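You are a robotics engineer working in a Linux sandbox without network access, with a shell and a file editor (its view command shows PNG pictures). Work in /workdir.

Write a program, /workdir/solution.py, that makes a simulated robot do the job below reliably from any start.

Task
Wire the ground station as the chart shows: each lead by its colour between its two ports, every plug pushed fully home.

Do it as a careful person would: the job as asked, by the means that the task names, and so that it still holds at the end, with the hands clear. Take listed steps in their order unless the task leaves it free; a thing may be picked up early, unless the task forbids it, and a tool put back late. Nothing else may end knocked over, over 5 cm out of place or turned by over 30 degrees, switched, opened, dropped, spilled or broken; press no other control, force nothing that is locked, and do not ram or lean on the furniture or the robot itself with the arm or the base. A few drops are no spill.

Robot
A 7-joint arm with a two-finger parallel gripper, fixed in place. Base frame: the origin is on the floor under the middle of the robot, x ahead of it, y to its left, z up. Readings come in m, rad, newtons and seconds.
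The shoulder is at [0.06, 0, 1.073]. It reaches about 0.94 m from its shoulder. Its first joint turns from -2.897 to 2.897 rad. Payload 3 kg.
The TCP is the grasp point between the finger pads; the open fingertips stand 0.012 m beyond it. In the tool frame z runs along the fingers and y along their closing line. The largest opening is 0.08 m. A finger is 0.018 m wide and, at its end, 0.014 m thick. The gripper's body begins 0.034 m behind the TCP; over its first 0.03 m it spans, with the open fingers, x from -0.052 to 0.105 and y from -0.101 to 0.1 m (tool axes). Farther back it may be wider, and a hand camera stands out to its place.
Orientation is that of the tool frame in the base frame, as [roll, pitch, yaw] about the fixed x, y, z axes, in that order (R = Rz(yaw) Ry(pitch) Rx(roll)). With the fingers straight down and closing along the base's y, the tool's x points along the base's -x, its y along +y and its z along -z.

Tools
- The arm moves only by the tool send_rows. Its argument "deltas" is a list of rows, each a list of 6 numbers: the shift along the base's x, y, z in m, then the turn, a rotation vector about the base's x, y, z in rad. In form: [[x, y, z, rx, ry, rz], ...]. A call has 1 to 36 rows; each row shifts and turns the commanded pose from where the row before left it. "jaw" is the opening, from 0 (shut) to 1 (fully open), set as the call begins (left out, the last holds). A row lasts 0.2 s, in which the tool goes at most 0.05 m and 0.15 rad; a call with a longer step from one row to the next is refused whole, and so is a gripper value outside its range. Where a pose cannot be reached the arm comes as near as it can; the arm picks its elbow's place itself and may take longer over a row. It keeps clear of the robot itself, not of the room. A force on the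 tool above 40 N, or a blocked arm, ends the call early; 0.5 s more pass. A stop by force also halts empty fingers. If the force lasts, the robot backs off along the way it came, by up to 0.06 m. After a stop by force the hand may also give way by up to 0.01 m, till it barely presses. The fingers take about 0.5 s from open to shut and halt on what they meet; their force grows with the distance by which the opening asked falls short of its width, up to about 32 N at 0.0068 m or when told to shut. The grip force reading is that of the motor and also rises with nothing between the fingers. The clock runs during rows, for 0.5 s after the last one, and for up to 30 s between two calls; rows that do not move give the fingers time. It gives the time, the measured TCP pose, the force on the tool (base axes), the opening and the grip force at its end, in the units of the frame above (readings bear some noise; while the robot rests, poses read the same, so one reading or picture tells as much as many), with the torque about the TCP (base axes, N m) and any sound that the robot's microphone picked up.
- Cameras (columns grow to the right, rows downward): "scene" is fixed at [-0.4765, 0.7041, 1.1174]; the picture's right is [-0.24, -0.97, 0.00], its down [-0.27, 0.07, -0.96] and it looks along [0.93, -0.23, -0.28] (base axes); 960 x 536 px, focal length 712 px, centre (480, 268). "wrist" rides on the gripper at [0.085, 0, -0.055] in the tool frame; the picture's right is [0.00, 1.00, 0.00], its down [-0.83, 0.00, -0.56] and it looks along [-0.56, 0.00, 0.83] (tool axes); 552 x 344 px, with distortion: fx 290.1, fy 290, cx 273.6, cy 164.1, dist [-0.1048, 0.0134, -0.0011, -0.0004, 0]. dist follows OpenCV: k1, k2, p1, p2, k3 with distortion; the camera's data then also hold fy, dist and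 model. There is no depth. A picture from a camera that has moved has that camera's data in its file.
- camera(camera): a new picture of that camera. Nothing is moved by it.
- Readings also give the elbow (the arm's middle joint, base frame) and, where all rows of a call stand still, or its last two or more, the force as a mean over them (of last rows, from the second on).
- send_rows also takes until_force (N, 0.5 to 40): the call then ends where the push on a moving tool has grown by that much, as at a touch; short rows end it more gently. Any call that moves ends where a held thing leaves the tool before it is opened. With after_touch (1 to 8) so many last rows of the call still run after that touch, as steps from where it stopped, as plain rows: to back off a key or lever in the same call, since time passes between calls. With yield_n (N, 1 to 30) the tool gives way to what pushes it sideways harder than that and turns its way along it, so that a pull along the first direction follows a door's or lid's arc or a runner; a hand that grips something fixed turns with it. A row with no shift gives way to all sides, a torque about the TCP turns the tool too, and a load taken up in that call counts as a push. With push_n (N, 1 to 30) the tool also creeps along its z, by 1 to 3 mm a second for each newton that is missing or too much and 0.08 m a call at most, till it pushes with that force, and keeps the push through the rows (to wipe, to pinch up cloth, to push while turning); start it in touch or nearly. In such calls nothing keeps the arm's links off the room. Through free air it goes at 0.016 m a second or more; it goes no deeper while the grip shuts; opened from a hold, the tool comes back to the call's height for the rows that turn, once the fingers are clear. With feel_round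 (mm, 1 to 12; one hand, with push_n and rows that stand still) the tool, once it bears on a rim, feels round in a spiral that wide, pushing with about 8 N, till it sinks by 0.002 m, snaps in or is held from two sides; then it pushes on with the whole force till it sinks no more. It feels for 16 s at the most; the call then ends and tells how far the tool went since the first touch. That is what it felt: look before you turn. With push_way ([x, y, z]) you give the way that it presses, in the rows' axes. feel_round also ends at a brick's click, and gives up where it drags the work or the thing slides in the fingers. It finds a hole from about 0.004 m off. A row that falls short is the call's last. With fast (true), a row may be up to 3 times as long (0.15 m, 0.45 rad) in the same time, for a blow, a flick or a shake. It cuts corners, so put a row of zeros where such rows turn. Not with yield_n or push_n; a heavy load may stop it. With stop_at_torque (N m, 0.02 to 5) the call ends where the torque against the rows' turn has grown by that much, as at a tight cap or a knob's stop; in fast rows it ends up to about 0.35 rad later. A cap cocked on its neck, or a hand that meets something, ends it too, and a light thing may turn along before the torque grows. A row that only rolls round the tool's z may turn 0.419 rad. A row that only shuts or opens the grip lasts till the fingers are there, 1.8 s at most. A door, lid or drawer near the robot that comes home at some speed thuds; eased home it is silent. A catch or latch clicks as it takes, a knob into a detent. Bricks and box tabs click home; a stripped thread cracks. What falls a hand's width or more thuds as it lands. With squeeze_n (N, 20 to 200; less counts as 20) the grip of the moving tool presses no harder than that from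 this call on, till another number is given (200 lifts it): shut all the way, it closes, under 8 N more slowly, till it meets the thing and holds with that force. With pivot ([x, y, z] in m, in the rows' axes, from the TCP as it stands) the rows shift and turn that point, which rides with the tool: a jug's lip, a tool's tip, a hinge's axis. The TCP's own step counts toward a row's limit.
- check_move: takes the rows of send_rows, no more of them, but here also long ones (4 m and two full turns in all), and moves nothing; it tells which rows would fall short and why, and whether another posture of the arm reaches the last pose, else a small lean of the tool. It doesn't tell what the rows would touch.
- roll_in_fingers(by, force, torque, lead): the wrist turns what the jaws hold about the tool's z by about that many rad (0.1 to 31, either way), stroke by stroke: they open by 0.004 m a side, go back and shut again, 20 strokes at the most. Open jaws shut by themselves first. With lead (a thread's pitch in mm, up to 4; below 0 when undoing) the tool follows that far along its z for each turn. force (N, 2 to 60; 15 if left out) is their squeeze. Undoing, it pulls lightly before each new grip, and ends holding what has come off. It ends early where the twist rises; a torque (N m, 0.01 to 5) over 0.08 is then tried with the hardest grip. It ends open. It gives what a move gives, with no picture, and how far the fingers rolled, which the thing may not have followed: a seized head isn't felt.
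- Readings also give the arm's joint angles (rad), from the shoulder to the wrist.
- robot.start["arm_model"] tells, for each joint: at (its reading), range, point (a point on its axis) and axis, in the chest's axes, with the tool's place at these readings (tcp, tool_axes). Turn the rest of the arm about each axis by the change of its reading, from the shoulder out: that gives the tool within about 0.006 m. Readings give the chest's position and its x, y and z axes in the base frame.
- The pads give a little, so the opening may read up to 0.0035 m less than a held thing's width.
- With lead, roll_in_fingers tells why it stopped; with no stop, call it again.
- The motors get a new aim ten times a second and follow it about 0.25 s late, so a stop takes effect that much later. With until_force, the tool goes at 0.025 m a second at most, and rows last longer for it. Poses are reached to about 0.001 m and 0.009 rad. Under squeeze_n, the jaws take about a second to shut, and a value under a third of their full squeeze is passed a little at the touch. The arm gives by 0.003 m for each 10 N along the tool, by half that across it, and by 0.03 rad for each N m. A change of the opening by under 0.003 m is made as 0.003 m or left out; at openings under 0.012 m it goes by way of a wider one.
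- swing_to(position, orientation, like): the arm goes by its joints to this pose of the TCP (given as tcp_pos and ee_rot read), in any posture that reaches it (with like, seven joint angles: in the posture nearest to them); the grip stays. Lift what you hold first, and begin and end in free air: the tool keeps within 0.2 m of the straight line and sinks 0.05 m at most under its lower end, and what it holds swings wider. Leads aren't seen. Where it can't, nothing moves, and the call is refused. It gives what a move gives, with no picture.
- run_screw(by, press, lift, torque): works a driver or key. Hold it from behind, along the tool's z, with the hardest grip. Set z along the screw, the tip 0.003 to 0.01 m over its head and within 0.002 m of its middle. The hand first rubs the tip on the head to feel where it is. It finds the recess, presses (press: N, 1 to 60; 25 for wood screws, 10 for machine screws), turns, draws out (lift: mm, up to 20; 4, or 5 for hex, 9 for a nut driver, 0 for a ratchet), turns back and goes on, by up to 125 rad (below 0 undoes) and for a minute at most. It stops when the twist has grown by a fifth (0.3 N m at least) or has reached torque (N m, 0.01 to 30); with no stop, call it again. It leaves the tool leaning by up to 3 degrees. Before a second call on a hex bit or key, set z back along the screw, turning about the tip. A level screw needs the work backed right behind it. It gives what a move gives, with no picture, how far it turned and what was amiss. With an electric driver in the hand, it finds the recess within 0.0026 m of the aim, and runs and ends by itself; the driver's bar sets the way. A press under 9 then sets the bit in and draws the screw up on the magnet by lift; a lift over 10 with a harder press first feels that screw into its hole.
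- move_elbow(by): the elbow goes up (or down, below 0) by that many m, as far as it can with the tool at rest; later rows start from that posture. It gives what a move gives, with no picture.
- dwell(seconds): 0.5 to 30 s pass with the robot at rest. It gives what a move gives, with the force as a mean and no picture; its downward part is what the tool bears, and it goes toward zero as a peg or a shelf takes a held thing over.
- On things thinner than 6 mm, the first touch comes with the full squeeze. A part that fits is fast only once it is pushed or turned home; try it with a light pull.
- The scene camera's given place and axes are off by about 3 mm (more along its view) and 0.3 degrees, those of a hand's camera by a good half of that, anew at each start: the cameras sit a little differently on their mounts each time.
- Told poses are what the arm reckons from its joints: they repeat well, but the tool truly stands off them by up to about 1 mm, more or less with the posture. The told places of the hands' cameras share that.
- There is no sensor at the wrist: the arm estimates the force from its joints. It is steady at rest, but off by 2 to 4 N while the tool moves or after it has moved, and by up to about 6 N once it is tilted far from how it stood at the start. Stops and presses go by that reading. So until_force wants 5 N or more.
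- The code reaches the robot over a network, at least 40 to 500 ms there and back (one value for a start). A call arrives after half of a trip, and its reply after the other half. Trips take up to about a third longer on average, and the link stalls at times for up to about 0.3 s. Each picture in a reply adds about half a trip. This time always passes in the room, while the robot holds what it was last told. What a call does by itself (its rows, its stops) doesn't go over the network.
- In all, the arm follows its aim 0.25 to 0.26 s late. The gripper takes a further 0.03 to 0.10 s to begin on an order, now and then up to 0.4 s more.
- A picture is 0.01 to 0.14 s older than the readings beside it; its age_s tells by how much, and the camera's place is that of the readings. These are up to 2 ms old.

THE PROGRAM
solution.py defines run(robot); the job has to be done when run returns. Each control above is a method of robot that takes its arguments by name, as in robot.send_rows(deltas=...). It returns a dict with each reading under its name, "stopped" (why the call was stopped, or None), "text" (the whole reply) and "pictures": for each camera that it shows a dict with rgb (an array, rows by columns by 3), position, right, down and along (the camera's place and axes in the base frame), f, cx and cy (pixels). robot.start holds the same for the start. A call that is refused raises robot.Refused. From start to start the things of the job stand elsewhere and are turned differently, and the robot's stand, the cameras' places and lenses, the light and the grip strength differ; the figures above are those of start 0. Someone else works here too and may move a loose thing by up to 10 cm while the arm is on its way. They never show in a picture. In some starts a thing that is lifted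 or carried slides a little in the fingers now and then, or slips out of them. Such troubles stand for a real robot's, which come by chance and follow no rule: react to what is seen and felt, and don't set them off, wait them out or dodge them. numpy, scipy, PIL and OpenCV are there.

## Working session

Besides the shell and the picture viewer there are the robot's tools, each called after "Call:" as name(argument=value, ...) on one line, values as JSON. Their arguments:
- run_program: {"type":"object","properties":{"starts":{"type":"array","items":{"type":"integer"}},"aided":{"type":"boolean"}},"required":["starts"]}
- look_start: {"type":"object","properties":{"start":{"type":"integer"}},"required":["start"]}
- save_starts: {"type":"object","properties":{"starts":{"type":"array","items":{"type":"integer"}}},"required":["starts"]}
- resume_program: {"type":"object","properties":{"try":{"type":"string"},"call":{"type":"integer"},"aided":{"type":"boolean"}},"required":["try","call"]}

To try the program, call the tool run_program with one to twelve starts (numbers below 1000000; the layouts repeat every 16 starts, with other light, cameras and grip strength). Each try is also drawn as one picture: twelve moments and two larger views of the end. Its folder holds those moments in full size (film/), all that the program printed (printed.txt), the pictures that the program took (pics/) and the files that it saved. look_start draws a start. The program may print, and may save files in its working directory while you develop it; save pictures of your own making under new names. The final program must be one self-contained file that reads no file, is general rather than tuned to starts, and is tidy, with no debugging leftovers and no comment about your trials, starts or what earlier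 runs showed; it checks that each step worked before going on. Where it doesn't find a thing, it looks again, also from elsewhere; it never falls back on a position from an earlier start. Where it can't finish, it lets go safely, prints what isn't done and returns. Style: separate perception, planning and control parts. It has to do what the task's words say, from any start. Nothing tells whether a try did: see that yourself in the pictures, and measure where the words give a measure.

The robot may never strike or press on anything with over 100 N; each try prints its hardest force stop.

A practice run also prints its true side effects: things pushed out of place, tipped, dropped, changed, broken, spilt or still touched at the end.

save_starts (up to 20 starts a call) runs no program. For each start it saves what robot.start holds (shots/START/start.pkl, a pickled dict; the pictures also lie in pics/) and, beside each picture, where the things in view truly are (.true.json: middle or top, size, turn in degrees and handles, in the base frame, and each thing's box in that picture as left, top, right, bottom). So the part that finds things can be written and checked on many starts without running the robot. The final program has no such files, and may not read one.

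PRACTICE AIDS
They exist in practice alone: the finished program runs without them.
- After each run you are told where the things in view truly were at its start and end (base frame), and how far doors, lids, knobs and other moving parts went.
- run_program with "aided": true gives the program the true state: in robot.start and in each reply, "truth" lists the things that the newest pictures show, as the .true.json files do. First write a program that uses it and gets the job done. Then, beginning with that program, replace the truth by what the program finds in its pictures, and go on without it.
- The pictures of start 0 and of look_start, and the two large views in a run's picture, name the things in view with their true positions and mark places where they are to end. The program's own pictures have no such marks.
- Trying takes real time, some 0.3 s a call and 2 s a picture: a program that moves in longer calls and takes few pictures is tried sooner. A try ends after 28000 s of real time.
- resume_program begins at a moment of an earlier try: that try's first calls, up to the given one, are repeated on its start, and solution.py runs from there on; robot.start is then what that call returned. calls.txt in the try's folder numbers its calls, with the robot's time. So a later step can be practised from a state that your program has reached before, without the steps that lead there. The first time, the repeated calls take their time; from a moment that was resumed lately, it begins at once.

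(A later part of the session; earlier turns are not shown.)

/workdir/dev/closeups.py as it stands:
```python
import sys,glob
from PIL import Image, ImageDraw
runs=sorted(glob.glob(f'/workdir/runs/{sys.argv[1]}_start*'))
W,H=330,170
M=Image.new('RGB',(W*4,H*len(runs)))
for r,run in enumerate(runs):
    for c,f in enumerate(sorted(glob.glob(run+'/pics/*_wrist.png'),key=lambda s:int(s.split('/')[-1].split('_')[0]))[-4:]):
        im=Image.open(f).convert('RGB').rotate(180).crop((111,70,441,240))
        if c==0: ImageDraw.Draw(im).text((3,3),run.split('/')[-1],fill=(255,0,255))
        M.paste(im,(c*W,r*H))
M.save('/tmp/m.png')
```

Call:
run_program(starts=[319,320,321,322,323,324,325,326,327,328,329], aided=false)

```text
start 319: the program ran to its end; ended at 1203 s after 488 calls; force stops 0; side effects: none; picture: runs/067_start319/film.png
truly, at the start (base frame, m): red lead middle [-0.001, 0.594, 0.743]; red plug middle [0.107, 0.652, 0.746], turned -76.0 degrees; red plug middle [0.122, 0.594, 0.746], turned -76.0 degrees; white lead middle [0.188, 0.434, 0.743]; white plug middle [0.264, 0.534, 0.746], turned -51.0 degrees; white plug middle [0.302, 0.487, 0.746], turned -51.0 degrees; green lead middle [0.236, 0.3, 0.745]; green plug middle [0.286, 0.414, 0.747], turned -34.0 degrees; green plug middle [0.327, 0.381, 0.749], turned -36.0 degrees; yellow lead middle [0.288, 0.351, 0.743]; yellow plug middle [0.397, 0.414, 0.746], turned -74.0 degrees; yellow plug middle [0.413, 0.356, 0.746], turned -74.0 degrees; blue lead middle [0.402, 0.239, 0.743]; blue plug middle [0.479, 0.335, 0.746], turned -53.0 degrees; blue plug middle [0.515, 0.287, 0.746], turned -53.0 degrees
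truly, at the end (base frame, m): red lead middle [0.39, 0.361, 0.767]; red plug middle [0.552, 0.326, 0.776], turned -45.0 degrees; red plug middle [0.357, 0.521, 0.776], turned -74.0 degrees; white lead middle [0.456, 0.261, 0.756]; white plug middle [0.483, 0.398, 0.776], turned -45.0 degrees; white plug middle [0.588, 0.293, 0.776], turned -45.0 degrees; green lead middle [0.161, 0.555, 0.755]; green plug middle [0.196, 0.682, 0.776], turned -45.0 degrees; green plug middle [0.292, 0.586, 0.776], turned -45.0 degrees; yellow lead middle [0.281, 0.48, 0.758]; yellow plug middle [0.231, 0.65, 0.776], turned -45.0 degrees; yellow plug middle [0.45, 0.431, 0.776], turned -45.0 degrees; blue lead middle [0.289, 0.427, 0.756]; blue plug middle [0.324, 0.553, 0.776], turned -45.0 degrees; blue plug middle [0.416, 0.462, 0.776], turned -45.0 degrees
All five leads are wired as the chart shows.

start 320: the program ran to its end; ended at 955 s after 474 calls; force stops 0; side effects: none; picture: runs/067_start320/film.png
truly, at the start (base frame, m): red lead middle [0.127, 0.741, 0.743]; red plug middle [0.238, 0.794, 0.746], turned -78.0 degrees; red plug middle [0.25, 0.736, 0.746], turned -78.0 degrees; white lead middle [0.247, 0.607, 0.743]; white plug middle [0.339, 0.693, 0.746], turned -61.0 degrees; white plug middle [0.368, 0.64, 0.746], turned -61.0 degrees; green lead middle [0.322, 0.484, 0.743]; green plug middle [0.412, 0.568, 0.746], turned -61.0 degrees; green plug middle [0.441, 0.516, 0.746], turned -61.0 degrees; yellow lead middle [0.313, 0.341, 0.741]; yellow plug middle [0.37, 0.452, 0.746], turned -41.0 degrees; yellow plug middle [0.415, 0.413, 0.746], turned -41.0 degrees; blue lead middle [0.53, 0.271, 0.743]; blue plug middle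 [0.614, 0.362, 0.746], turned -57.0 degrees; blue plug middle [0.646, 0.311, 0.746], turned -57.0 degrees
truly, at the end (base frame, m): red lead middle [0.499, 0.466, 0.767]; red plug middle [0.658, 0.432, 0.776], turned -45.0 degrees; red plug middle [0.463, 0.627, 0.776], turned -45.0 degrees; white lead middle [0.563, 0.378, 0.767]; white plug middle [0.694, 0.4, 0.776], turned -45.0 degrees; white plug middle [0.589, 0.504, 0.776], turned -80.0 degrees; green lead middle [0.268, 0.66, 0.756]; green plug middle [0.302, 0.788, 0.776], turned -45.0 degrees; green plug middle [0.398, 0.692, 0.776], turned -45.0 degrees; yellow lead middle [0.385, 0.587, 0.76]; yellow plug middle [0.337, 0.756, 0.776], turned -45.0 degrees; yellow plug middle [0.556, 0.537, 0.776], turned -45.0 degrees; blue lead middle [0.397, 0.53, 0.757]; blue plug middle [0.43, 0.659, 0.776], turned -45.0 degrees; blue plug middle [0.522, 0.568, 0.776], turned -45.0 degrees
All five leads are wired as the chart shows.

start 321: the program ran to its end; ended at 957 s after 477 calls; force stops 0; side effects: none; picture: runs/067_start321/film.png
truly, at the start (base frame, m): red lead middle [0.153, 0.617, 0.743]; red plug middle [0.259, 0.681, 0.746], turned -73.0 degrees; red plug middle [0.276, 0.623, 0.746], turned -73.0 degrees; white lead middle [0.25, 0.504, 0.743]; white plug middle [0.359, 0.568, 0.746], turned -73.0 degrees; white plug middle [0.376, 0.511, 0.746], turned -73.0 degrees; green lead middle [0.358, 0.406, 0.743]; green plug middle [0.435, 0.503, 0.746], turned -52.0 degrees; green plug middle [0.471, 0.455, 0.746], turned -52.0 degrees; yellow lead middle [0.438, 0.269, 0.744]; yellow plug middle [0.466, 0.39, 0.746], turned -31.0 degrees; yellow plug middle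 [0.519, 0.366, 0.746], turned -29.0 degrees; blue lead middle [0.47, 0.233, 0.744]; blue plug middle [0.584, 0.285, 0.746], turned -78.0 degrees; blue plug middle [0.589, 0.23, 0.746], turned -74.0 degrees
truly, at the end (base frame, m): red lead middle [0.493, 0.401, 0.784]; red plug middle [0.658, 0.361, 0.776], turned -45.0 degrees; red plug middle [0.463, 0.556, 0.776], turned -45.0 degrees; white lead middle [0.562, 0.296, 0.757]; white plug middle [0.589, 0.433, 0.776], turned -45.0 degrees; white plug middle [0.694, 0.329, 0.776], turned -45.0 degrees; green lead middle [0.269, 0.589, 0.755]; green plug middle [0.302, 0.718, 0.776], turned -45.0 degrees; green plug middle [0.398, 0.621, 0.776], turned -45.0 degrees; yellow lead middle [0.387, 0.516, 0.758]; yellow plug middle [0.337, 0.685, 0.776], turned -45.0 degrees; yellow plug middle [0.556, 0.466, 0.776], turned -45.0 degrees; blue lead middle [0.441, 0.449, 0.77]; blue plug middle [0.522, 0.497, 0.776], turned 135.0 degrees; blue plug middle [0.43, 0.589, 0.776], turned -45.0 degrees
All five leads are wired as the chart shows.

start 322: the program ran to its end; ended at 898 s after 457 calls; force stops 0; side effects: none; picture: runs/067_start322/film.png
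truly, at the start (base frame, m): red lead middle [0.0, 0.548, 0.744]; red plug middle [0.085, 0.64, 0.746], turned -56.0 degrees; red plug middle [0.115, 0.587, 0.747], turned -56.0 degrees; white lead middle [0.107, 0.541, 0.743]; white plug middle [0.213, 0.608, 0.746], turned -72.0 degrees; white plug middle [0.233, 0.551, 0.746], turned -72.0 degrees; green lead middle [0.226, 0.358, 0.743]; green plug middle [0.249, 0.479, 0.746], turned -25.0 degrees; green plug middle [0.303, 0.454, 0.746], turned -25.0 degrees; yellow lead middle [0.301, 0.316, 0.743]; yellow plug middle [0.347, 0.433, 0.746], turned -35.0 degrees; yellow plug middle [0.396, 0.398, 0.746], turned -35.0 degrees; blue lead middle [0.405, 0.199, 0.743]; blue plug middle [0.495, 0.284, 0.746], turned -61.0 degrees; blue plug middle [0.524, 0.231, 0.746], turned -61.0 degrees; wiring chart middle [0.496, 0.748, 0.963], turned -47.0 degrees
truly, at the end (base frame, m): red lead middle [0.351, 0.394, 0.758]; red plug middle [0.322, 0.556, 0.776], turned -45.0 degrees; red plug middle [0.517, 0.361, 0.776], turned -45.0 degrees; white lead middle [0.422, 0.308, 0.767]; white plug middle [0.552, 0.329, 0.776], turned -45.0 degrees; white plug middle [0.448, 0.433, 0.776], turned -89.0 degrees; green lead middle [0.126, 0.589, 0.756]; green plug middle [0.16, 0.718, 0.776], turned -45.0 degrees; green plug middle [0.257, 0.621, 0.776], turned -45.0 degrees; yellow lead middle [0.244, 0.516, 0.759]; yellow plug middle [0.196, 0.685, 0.776], turned -45.0 degrees; yellow plug middle [0.415, 0.466, 0.776], turned -45.0 degrees; blue lead middle [0.254, 0.461, 0.755]; blue plug middle [0.289, 0.589, 0.776], turned -45.0 degrees; blue plug middle [0.381, 0.497, 0.776], turned -45.0 degrees
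All five leads are wired as the chart shows.

start 323: the program ran to its end; ended at 981 s after 486 calls; force stops 0; side effects: none; picture: runs/067_start323/film.png
truly, at the start (base frame, m): red lead middle [0.239, 0.616, 0.743]; red plug middle [0.333, 0.696, 0.746], turned -64.0 degrees; red plug middle [0.359, 0.643, 0.746], turned -64.0 degrees; white lead middle [0.394, 0.389, 0.743]; white plug middle [0.428, 0.511, 0.746], turned -28.0 degrees; white plug middle [0.477, 0.48, 0.746], turned -31.0 degrees; green lead middle [0.477, 0.352, 0.744]; green plug middle [0.555, 0.448, 0.746], turned -51.0 degrees; green plug middle [0.59, 0.402, 0.746], turned -56.0 degrees; yellow lead middle [0.542, 0.321, 0.743]; yellow plug middle [0.646, 0.39, 0.746], turned -71.0 degrees; yellow plug middle [0.666, 0.333, 0.746], turned -70.0 degrees; blue lead middle [0.542, 0.156, 0.743]; blue plug middle [0.633, 0.239, 0.746], turned -62.0 degrees; blue plug middle [0.662, 0.187, 0.746], turned -62.0 degrees
truly, at the end (base frame, m): red lead middle [0.605, 0.363, 0.767]; red plug middle [0.764, 0.326, 0.776], turned -45.0 degrees; red plug middle [0.569, 0.521, 0.776], turned -45.0 degrees; white lead middle [0.668, 0.262, 0.756]; white plug middle [0.695, 0.398, 0.776], turned -45.0 degrees; white plug middle [0.8, 0.293, 0.776], turned -45.0 degrees; green lead middle [0.373, 0.555, 0.755]; green plug middle [0.408, 0.682, 0.776], turned -45.0 degrees; green plug middle [0.504, 0.586, 0.776], turned -45.0 degrees; yellow lead middle [0.492, 0.481, 0.759]; yellow plug middle [0.443, 0.65, 0.776], turned -45.0 degrees; yellow plug middle [0.663, 0.431, 0.776], turned -45.0 degrees; blue lead middle [0.502, 0.425, 0.757]; blue plug middle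 [0.537, 0.553, 0.776], turned -45.0 degrees; blue plug middle [0.628, 0.462, 0.776], turned -45.0 degrees
All five leads are wired as the chart shows.

start 324: the program ran to its end; ended at 1049 s after 465 calls; force stops 0; side effects: none; picture: runs/067_start324/film.png
truly, at the start (base frame, m): red lead middle [0.033, 0.517, 0.743]; red plug middle [0.063, 0.636, 0.746], turned -29.0 degrees; red plug middle [0.116, 0.607, 0.746], turned -29.0 degrees; white lead middle [0.137, 0.433, 0.744]; white plug middle [0.165, 0.555, 0.746], turned -24.0 degrees; white plug middle [0.219, 0.529, 0.746], turned -30.0 degrees; green lead middle [0.182, 0.392, 0.743]; green plug middle [0.245, 0.497, 0.746], turned -41.0 degrees; green plug middle [0.287, 0.456, 0.746], turned -45.0 degrees; yellow lead middle [0.309, 0.31, 0.743]; yellow plug middle [0.356, 0.427, 0.746], turned -36.0 degrees; yellow plug middle [0.404, 0.392, 0.746], turned -36.0 degrees; blue lead middle [0.345, 0.173, 0.743]; blue plug middle [0.389, 0.287, 0.746], turned -35.0 degrees; blue plug middle [0.438, 0.253, 0.746], turned -35.0 degrees
truly, at the end (base frame, m): red lead middle [0.358, 0.398, 0.767]; red plug middle [0.517, 0.361, 0.776], turned -45.0 degrees; red plug middle [0.322, 0.556, 0.776], turned -45.0 degrees; white lead middle [0.422, 0.308, 0.767]; white plug middle [0.552, 0.329, 0.776], turned -45.0 degrees; white plug middle [0.448, 0.433, 0.776], turned 121.0 degrees; green lead middle [0.126, 0.589, 0.756]; green plug middle [0.16, 0.718, 0.776], turned -45.0 degrees; green plug middle [0.257, 0.621, 0.776], turned -45.0 degrees; yellow lead middle [0.244, 0.516, 0.759]; yellow plug middle [0.196, 0.685, 0.776], turned -45.0 degrees; yellow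 plug middle [0.415, 0.466, 0.776], turned -45.0 degrees; blue lead middle [0.255, 0.46, 0.757]; blue plug middle [0.289, 0.589, 0.776], turned -45.0 degrees; blue plug middle [0.381, 0.497, 0.776], turned -45.0 degrees
All five leads are wired as the chart shows.

start 325: the program ran to its end; ended at 930 s after 474 calls; force stops 0; side effects: none; picture: runs/067_start325/film.png
truly, at the start (base frame, m): red lead middle [0.211, 0.582, 0.743]; red plug middle [0.279, 0.686, 0.746], turned -47.0 degrees; red plug middle [0.319, 0.641, 0.746], turned -47.0 degrees; white lead middle [0.222, 0.477, 0.743]; white plug middle [0.336, 0.531, 0.746], turned -79.0 degrees; white plug middle [0.348, 0.472, 0.746], turned -79.0 degrees; green lead middle [0.366, 0.386, 0.744]; green plug middle [0.406, 0.506, 0.746], turned -31.0 degrees; green plug middle [0.457, 0.466, 0.747], turned -37.0 degrees; yellow lead middle [0.407, 0.371, 0.743]; yellow plug middle [0.505, 0.45, 0.746], turned -65.0 degrees; yellow plug middle [0.528, 0.395, 0.746], turned -60.0 degrees; blue lead middle [0.554, 0.143, 0.743]; blue plug middle [0.559, 0.266, 0.746], turned -16.0 degrees; blue plug middle [0.617, 0.249, 0.746], turned -16.0 degrees; wiring chart middle [0.645, 0.734, 0.963], turned -46.0 degrees
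truly, at the end (base frame, m): red lead middle [0.499, 0.397, 0.766]; red plug middle [0.658, 0.361, 0.775], turned -45.0 degrees; red plug middle [0.463, 0.556, 0.776], turned -45.0 degrees; white lead middle [0.561, 0.297, 0.757]; white plug middle [0.589, 0.433, 0.776], turned -45.0 degrees; white plug middle [0.694, 0.329, 0.776], turned -45.0 degrees; green lead middle [0.267, 0.59, 0.755]; green plug middle [0.302, 0.718, 0.776], turned -45.0 degrees; green plug middle [0.398, 0.621, 0.775], turned -45.0 degrees; yellow lead middle [0.386, 0.516, 0.758]; yellow plug middle [0.337, 0.685, 0.776], turned -45.0 degrees; yellow plug middle [0.556, 0.466, 0.776], turned -45.0 degrees; blue lead middle [0.396, 0.46, 0.757]; blue plug middle [0.43, 0.589, 0.776], turned -45.0 degrees; blue plug middle [0.522, 0.497, 0.776], turned -45.0 degrees
All five leads are wired as the chart shows.

start 326: the program ran to its end; ended at 1055 s after 508 calls; force stops 0; side effects: none; picture: runs/067_start326/film.png
truly, at the start (base frame, m): red lead middle [0.112, 0.673, 0.743]; red plug middle [0.214, 0.743, 0.746], turned -70.0 degrees; red plug middle [0.234, 0.687, 0.746], turned -70.0 degrees; white lead middle [0.275, 0.522, 0.743]; white plug middle [0.291, 0.64, 0.746], turned -28.0 degrees; white plug middle [0.352, 0.628, 0.746], turned -25.0 degrees; green lead middle [0.265, 0.485, 0.745]; green plug middle [0.375, 0.542, 0.747], turned -79.0 degrees; green plug middle [0.389, 0.481, 0.746], turned -72.0 degrees; yellow lead middle [0.321, 0.295, 0.742]; yellow plug middle [0.338, 0.421, 0.746], turned -22.0 degrees; yellow plug middle [0.393, 0.396, 0.747], turned -19.0 degrees; blue lead middle [0.422, 0.364, 0.757]; blue plug middle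 [0.523, 0.424, 0.746], turned -84.0 degrees; blue plug middle [0.543, 0.372, 0.746], turned 2.0 degrees
truly, at the end (base frame, m): red lead middle [0.433, 0.463, 0.764]; red plug middle [0.587, 0.432, 0.776], turned -45.0 degrees; red plug middle [0.392, 0.627, 0.776], turned -45.0 degrees; white lead middle [0.491, 0.378, 0.768]; white plug middle [0.623, 0.399, 0.776], turned -45.0 degrees; white plug middle [0.518, 0.504, 0.776], turned 161.0 degrees; green lead middle [0.197, 0.66, 0.761]; green plug middle [0.231, 0.788, 0.776], turned -46.0 degrees; green plug middle [0.327, 0.692, 0.777], turned -45.0 degrees; yellow lead middle [0.315, 0.587, 0.758]; yellow plug middle [0.267, 0.756, 0.776], turned -45.0 degrees; yellow plug middle [0.486, 0.537, 0.776], turned -45.0 degrees; blue lead middle [0.329, 0.527, 0.759]; blue plug middle [0.36, 0.659, 0.776], turned -57.0 degrees; blue plug middle [0.452, 0.568, 0.776], turned -45.0 degrees
All five leads are wired as the chart shows.

start 327: the program ran to its end; ended at 1186 s after 519 calls; force stops 0; side effects: none; picture: runs/067_start327/film.png
truly, at the start (base frame, m): red lead middle [0.13, 0.524, 0.743]; red plug middle [0.224, 0.604, 0.746], turned -64.0 degrees; red plug middle [0.25, 0.55, 0.746], turned -64.0 degrees; white lead middle [0.259, 0.413, 0.743]; white plug middle [0.295, 0.533, 0.746], turned -31.0 degrees; white plug middle [0.346, 0.503, 0.746], turned -31.0 degrees; green lead middle [0.367, 0.372, 0.743]; green plug middle [0.437, 0.474, 0.746], turned -49.0 degrees; green plug middle [0.476, 0.429, 0.746], turned -49.0 degrees; yellow lead middle [0.462, 0.219, 0.744]; yellow plug middle [0.459, 0.343, 0.746], turned -12.0 degrees; yellow plug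 middle [0.517, 0.333, 0.746], turned -14.0 degrees; blue lead middle [0.514, 0.189, 0.744]; blue plug middle [0.613, 0.277, 0.746], turned -57.0 degrees; blue plug middle [0.624, 0.213, 0.746], turned -57.0 degrees; wiring chart middle [0.613, 0.698, 0.963], turned -43.0 degrees
truly, at the end (base frame, m): red lead middle [0.458, 0.358, 0.756]; red plug middle [0.428, 0.521, 0.776], turned -45.0 degrees; red plug middle [0.623, 0.326, 0.776], turned -45.0 degrees; white lead middle [0.522, 0.265, 0.757]; white plug middle [0.554, 0.398, 0.776], turned -45.0 degrees; white plug middle [0.658, 0.293, 0.776], turned -45.0 degrees; green lead middle [0.234, 0.553, 0.754]; green plug middle [0.266, 0.682, 0.775], turned -45.0 degrees; green plug middle [0.363, 0.586, 0.776], turned -45.0 degrees; yellow lead middle [0.35, 0.481, 0.758]; yellow plug middle [0.302, 0.65, 0.776], turned -45.0 degrees; yellow plug middle [0.521, 0.431, 0.776], turned -45.0 degrees; blue lead middle [0.491, 0.332, 0.744]; blue plug middle [0.6, 0.299, 0.747], turned 79.0 degrees; blue plug middle [0.592, 0.27, 0.746], turned 53.0 degrees
Not finished, as no plug that is still loose can be taken: no blue plug in hub 5 V; no blue plug in recorder POWER.

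start 328: the program ran to its end; ended at 1039 s after 484 calls; force stops 0; side effects: none; picture: runs/067_start328/film.png
truly, at the start (base frame, m): red lead middle [0.433, 0.198, 0.743]; red plug middle [0.556, 0.188, 0.746], turned -109.0 degrees; red plug middle [0.537, 0.131, 0.746], turned -109.0 degrees; white lead middle [0.513, 0.036, 0.743]; white plug middle [0.631, 0.079, 0.746], turned -84.0 degrees; white plug middle [0.637, 0.019, 0.746], turned -84.0 degrees; green lead middle [0.442, -0.086, 0.743]; green plug middle [0.564, -0.069, 0.746], turned -97.0 degrees; green plug middle [0.557, -0.129, 0.746], turned -97.0 degrees; yellow lead middle [0.426, -0.251, 0.744]; yellow plug middle [0.543, -0.203, 0.746], turned -83.0 degrees; yellow plug middle [0.549, -0.255, 0.746], turned -78.0 degrees; blue lead middle [0.43, -0.307, 0.744]; blue plug middle [0.553, -0.332, 0.746], turned -114.0 degrees; blue plug middle [0.523, -0.383, 0.746], turned -117.0 degrees; wiring chart middle [0.924, -0.03, 0.963], turned -91.0 degrees
truly, at the end (base frame, m): red lead middle [0.581, -0.17, 0.764]; red plug middle [0.671, -0.31, 0.776], turned -90.0 degrees; red plug middle [0.671, -0.034, 0.776], turned 108.0 degrees; white lead middle [0.565, -0.28, 0.767]; white plug middle [0.673, -0.358, 0.776], turned -90.0 degrees; white plug middle [0.673, -0.21, 0.776], turned 64.0 degrees; green lead middle [0.556, 0.127, 0.756]; green plug middle [0.671, 0.194, 0.776], turned -90.0 degrees; green plug middle [0.671, 0.058, 0.776], turned -90.0 degrees; yellow lead middle [0.59, -0.008, 0.768]; yellow plug middle [0.673, -0.164, 0.776], turned 90.0 degrees; yellow plug middle [0.673, 0.146, 0.776], turned -90.0 degrees; blue lead middle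 [0.561, -0.055, 0.769]; blue plug middle [0.671, 0.012, 0.776], turned 90.0 degrees; blue plug middle [0.671, -0.118, 0.776], turned -90.0 degrees
All five leads are wired as the chart shows.

start 329: the program ran to its end; ended at 1074 s after 456 calls; force stops 0; side effects: none; picture: runs/067_start329/film.png
truly, at the start (base frame, m): red lead middle [0.13, 0.485, 0.743]; red plug middle [0.157, 0.606, 0.746], turned -25.0 degrees; red plug middle [0.209, 0.578, 0.746], turned -29.0 degrees; white lead middle [0.231, 0.497, 0.743]; white plug middle [0.293, 0.606, 0.746], turned -39.0 degrees; white plug middle [0.337, 0.565, 0.746], turned -45.0 degrees; green lead middle [0.299, 0.387, 0.743]; green plug middle [0.372, 0.486, 0.746], turned -51.0 degrees; green plug middle [0.41, 0.44, 0.746], turned -51.0 degrees; yellow lead middle [0.225, 0.294, 0.741]; yellow plug middle [0.297, 0.397, 0.747], turned -48.0 degrees; yellow plug middle [0.336, 0.352, 0.746], turned -49.0 degrees; blue lead middle [0.385, 0.156, 0.742]; blue plug middle [0.453, 0.259, 0.746], turned -48.0 degrees; blue plug middle [0.494, 0.214, 0.746], turned -48.0 degrees
truly, at the end (base frame, m): red lead middle [0.422, 0.393, 0.759]; red plug middle [0.392, 0.556, 0.776], turned -45.0 degrees; red plug middle [0.587, 0.361, 0.776], turned -45.0 degrees; white lead middle [0.492, 0.307, 0.767]; white plug middle [0.623, 0.329, 0.776], turned -45.0 degrees; white plug middle [0.518, 0.433, 0.776], turned -137.0 degrees; green lead middle [0.207, 0.592, 0.765]; green plug middle [0.327, 0.621, 0.776], turned 144.0 degrees; green plug middle [0.231, 0.717, 0.775], turned -45.0 degrees; yellow lead middle [0.315, 0.516, 0.758]; yellow plug middle [0.267, 0.685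, 0.776], turned -45.0 degrees; yellow plug middle [0.486, 0.466, 0.776], turned -45.0 degrees; blue lead middle [0.324, 0.462, 0.756]; blue plug middle [0.36, 0.589, 0.776], turned -45.0 degrees; blue plug middle [0.452, 0.497, 0.776], turned -45.0 degrees
All five leads are wired as the chart shows.
```

```bash
cd /workdir && cp solution.py old/final_067.py && cp -r src old/src_067 && python3 dev/closeups.py 067; python3 dev/steps.py 067; sed -n 260,440p src/e_plan.py
```

```text
319 14 R11@042 R15@070 W13@101 W14@127 G28@155 G21@196 Y26@229 Y27@266 B23@305 B24@339 W33@373 W26@418 R33@455 R24@499 7
320 14 R12@039 R14@066 W12@095 W14@120 G24@147 G23@183 Y26@218 Y23@256 B26@290 B25@328 W30@364 W26@405 R27@442 R24@479 7
321 14 R12@037 R14@063 W12@092 W15@117 G26@145 G23@183 Y31@218 Y26@262 B26@299 B24@337 W28@372 W25@411 R24@447 R23@481 7
322 13 R18@038 W12@074 W15@099 G25@127 G24@164 Y24@200 Y23@236 B22@270 B24@304 W27@339 W27@378 R31@415 R26@458 7
323 14 R12@037 R14@063 W16@092 W14@124 G30@150 G26@194 Y25@232 Y25@268 B26@304 B27@341 W30@379 W26@420 R22@456 R25@489 7
324 13 R11@041 R15@069 W19@098 G23@132 G24@168 Y28@205 Y27@245 B25@283 B26@319 W32@356 W28@400 R22@438 R24@470 7
325 14 R13@038 R14@066 W13@095 W15@122 G29@150 G24@192 Y25@228 Y25@264 B26@300 B24@337 W28@372 W25@411 R23@446 R22@480 7
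326 15 R11@038 R13@063 W16@091 W15@124 G27@151 G13@191 G26@215 Y30@253 Y25@295 B23@331 B27@365 W32@402 W23@446 R27@479 R23@516 7
327 13 R13@038 R15@065 W12@095 W15@120 G27@148 G8@187 [15]G24@261 Y31@296 Y26@340 [11]R29@391 R24@431 [11]W30@480 W25@521 10
328 14 R12@038 R14@064 W13@093 W13@120 G21@146 G27@179 Y27@218 Y24@258 B26@294 B25@331 W31@367 W28@409 R29@448 R26@488 7
329 13 R16@039 W12@073 ?15@098 G28@127 G22@168 Y23@202 Y22@237 B22@270 B26@303 W28@340 W26@380 R31@416 R26@458 7
        cost += 30 * bench.value(cv2.blur(occupied, (29, 33)), track[-1]) + 20 * max(CARRY_LANE - out, 0)
    return cost


def plan_hoist(bench, step, goal):
    """Lifts the whole lead free, sets the mate down on bare bench and lays the cord out in a bow toward the goal.

    Returns the cost and the poses to pass through.
    """
    row = bench.row

    def hung_over(right, out, height, tilt=HOIST_TILT):
        return Pose(row.at(right, out - CORD_TRAIL, height), row.yaw, tilt)

    end = row.local(goal)[:2] + (0, CORD_TRAIL)
    places = lattice(*LANDING_AREA, 0.01)
    apart = (places[:, 0] - end[0]) * np.sign(step.mate_to - end[0])
    crowding = bench.value(cv2.GaussianBlur(bench.occupied(step.plug.colour, 0), (0, 0), 14), row.at(*places.T))
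    costs = (2 + 35 * crowding + 1.5 * abs(places[:, 0] - step.mate_to) + 6 * abs(places[:, 1] - 0.18)
             + 3 * (apart < 0) + 100 * abs(abs(apart) - abs(apart).clip(BERTH, 0.29)))
    ways = np.column_stack([0.4 * np.sign(end[0] - places[:, 0]), np.full(len(places), 0.9)])
    landings = places[:, :2] - 0.035 * ways     # the mate tips over the way that its cord is laid
    best = next((k for k in costs.argsort() if within_reach(hung_over(*landings[k], HOIST_HEIGHT))), costs.argmin())
    landing, way, chord = landings[best], ways[best], end - landings[best]
    outward = min((CORD_LENGTH ** 2 - chord @ chord) / (2 * (CORD_LENGTH - chord @ way)), 0.16)
    right, out, _ = row.local((step.mate or step.plug).centre)
    poses = (hung_over(right, max(out, CARRY_LANE + CORD_TRAIL), HOIST_HEIGHT), hung_over(*landing, HOIST_HEIGHT),
             hung_over(*landing, LANDING_HEIGHT),
             hung_over(*landing + outward * way, LANDING_HEIGHT - outward, 0.1))
    return costs[best], [drawn_within_reach(pose) for pose in poses]


def plan_route(bench, step, goal):
    """The safer way to bring the step's plug toward a goal, as its cost and the poses to pass through."""
    if step.mate_to is None or abs(wrap(step.grasp.pose.yaw - step.plug.yaw)) > np.pi / 2:
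        return 0.0, []
    dragging = drag_cost(bench, step, goal) if step.mate else np.inf
    return min((dragging, []), plan_hoist(bench, step, goal), key=lambda route: route[0])


class Planner:
    """Chooses the steps.

    A lead drawn from under another one hooks it, and hooks add up to knots. So the leads are wired one at a time,
    and those that a finished cord would come to lie on are set aside beforehand.
    """

    def __init__(self, station, wiring):
        self.station, self.wiring = station, wiring
        self.pairs = {colour: [n for n, c in enumerate(wiring) if c == colour] for colour in COLOURS}
        self.seated = set()     # the numbers of the ports that have their plug
        self.tries = Counter()  # steps spent on each colour since one of its plugs last went in
        self.misses = []        # places where a grasp came to nothing

    @property
    def room(self):
        return Room(self.station, self.seated)

    def room_without(self, number):
        return Room(self.station, self.seated - {number})

    def seated_plug(self, number):
        return Plug.seated(self.wiring[number], self.station.ports[number])

    def note_seated(self, number):
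        self.seated.add(number)
        self.tries[self.wiring[number]] = 0

    def free_ports(self, colour):
        return [n for n in self.pairs[colour] if n not in self.seated]

    def other_port(self, number):
        return sum(self.pairs[self.wiring[number]]) - number

    def open_leads(self):
        return sorted((c for c in COLOURS if self.free_ports(c)), key=lambda c: sum(self.pairs[c]))

    def along_row(self, thing):
        return self.station.row.local(thing.centre)[0]

    def stretch(self, colours, plugs=()):
        """The part of the row that these leads' ports and these plugs take up."""
        places = [self.along_row(t) for t in [self.station.ports[n] for c in colours for n in self.pairs[c]] + [*plugs]]
        return min(places), max(places)

    def mate_of(self, bench, plug):
        mates = [self.seated_plug(n) for n in self.pairs[plug.colour] if n in self.seated]
        return next(iter(mates + [p for p in bench.plugs_of(plug.colour) if p is not plug]), None)

    def grasp(self, bench, plug, limit, port=None):
        """The best grasp within a limit that shrinks for a plug that was missed before or isn't seen clearly."""
        misses = sum(np.linalg.norm((plug.centre - miss)[:2]) < 0.012 for miss in self.misses)
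        return plan_grasp(self.room, bench, plug, port, limit - 2 * misses - 4 * max(0.75 - plug.match, 0))

    def berths(self, bench, leads):
        """The plugs that lie where earlier leads will run, each with its berth; those that go farthest come first."""
        berths, filled = [], {-1: 0, 1: 0}
        for k in range(len(leads) - 1, 0, -1):
            left, right = self.stretch(leads[:k])
            plugs = bench.plugs_of(leads[k])
            rightward = right + IN_THE_WAY + 2 * BERTH < REST_AREA[1][0] and all(
                self.along_row(p) > (left + right) / 2 for p in plugs)
            side, end = (1, right) if rightward else (-1, left)
            for plug in sorted(plugs, key=lambda p: side * self.along_row(p)):
                margin = IN_THE_WAY + BERTH * filled[side]
                if side * (self.along_row(plug) - end) < margin - 0.012 * filled[side]:
                    berths.append((plug, end + side * (margin + 0.02), side))
                    filled[side] += 1
        return berths[::-1]

    def clearing_step(self, bench, leads):
        berths = self.berths(bench, leads)
        for plug, edge, side in berths:
            grasp = self.tries[plug.colour] < 4 and self.grasp(bench, plug, GRASP_LIMIT)
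            if grasp:
                mate = self.mate_of(bench, plug)
                return Step(plug, mate, grasp, berth=tuple(sorted((edge, side * np.inf))),
                            mate_to=next((place for other, place, _ in berths if other is mate), None))
        return None

    def wiring_step(self, bench, colour, limit):
        """Takes a plug of the lead to a port, or first to a place where it can be taken properly."""
        ports, choices = self.station.ports, []
        for plug in bench.plugs_of(colour):
            mate = self.mate_of(bench, plug)
            for number in self.free_ports(colour):
                grasp = self.grasp(bench, plug, limit, ports[number])
                if grasp:
                    mate_to = None if mate and mate.seat else self.along_row(ports[self.other_port(number)])
                    step = Step(plug, mate, grasp, number, mate_to=mate_to)
                    choices.append((grasp.cost + plan_route(bench, step, ports[number].centre)[0], step))
        if choices:
            return min(choices, key=lambda choice: choice[0])[1]
        for plug in bench.plugs_of(colour):
            grasp = self.grasp(bench, plug, limit)
            if grasp:
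                return Step(plug, self.mate_of(bench, plug), grasp)
        return None

    def fresh_start(self, colour):
        """Takes a half-wired lead by its seated plug, to hoist it free, lay it anew and plug it in again."""
        for number in self.seated.intersection(self.pairs[colour]):
            grasp = grasp_in_port(self.room_without(number), colour, self.station.ports[number])
            return grasp and Step(self.seated_plug(number), None, grasp, number,
                                  mate_to=self.along_row(self.station.ports[self.other_port(number)]))
        return None

    def conflicts(self, bench, colour):
        """How many other loose plugs the lead's cord would bury, and how many it would pass on its way."""
        others = np.array([self.along_row(p) for p in bench.loose if p.colour != colour])
        return tuple(int(((left - IN_THE_WAY / 2 < others) & (others < right + IN_THE_WAY / 2)).sum())
                     for left, right in (self.stretch([colour]), self.stretch([colour], bench.plugs_of(colour))))

    def leads_in_turn(self, bench):
        """The open leads: a half-wired one first, then those with the fewest conflicts."""
        return sorted(self.open_leads(), key=lambda c: (len(self.free_ports(c)), self.conflicts(bench, c)))

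    def next_step(self, bench):
        """The next step for the lead whose turn it is; None if there is no good one."""
        colour = self.leads_in_turn(bench)[0]
        if len(self.free_ports(colour)) == 1:
            return self.wiring_step(bench, colour, GRASP_LIMIT) if self.tries[colour] < 3 else None
        clearing = self.clearing_step(bench, self.open_leads())
        if clearing and (clearing.plug.colour != colour or any(self.conflicts(bench, colour))):
            return clearing
        return self.wiring_step(bench, colour, GRASP_LIMIT) or clearing

    def way_round(self, bench):
        """A step for when there is no good one: a fresh start, another lead or, at the last, a poorer grasp."""
        leads = self.leads_in_turn(bench)
        steps = itertools.chain(map(self.fresh_start, leads),
                                (self.wiring_step(bench, colour, limit * GRASP_LIMIT)
                                 for limit in (1, 2, 4) for colour in leads))
        return next(filter(None, steps), None)
```

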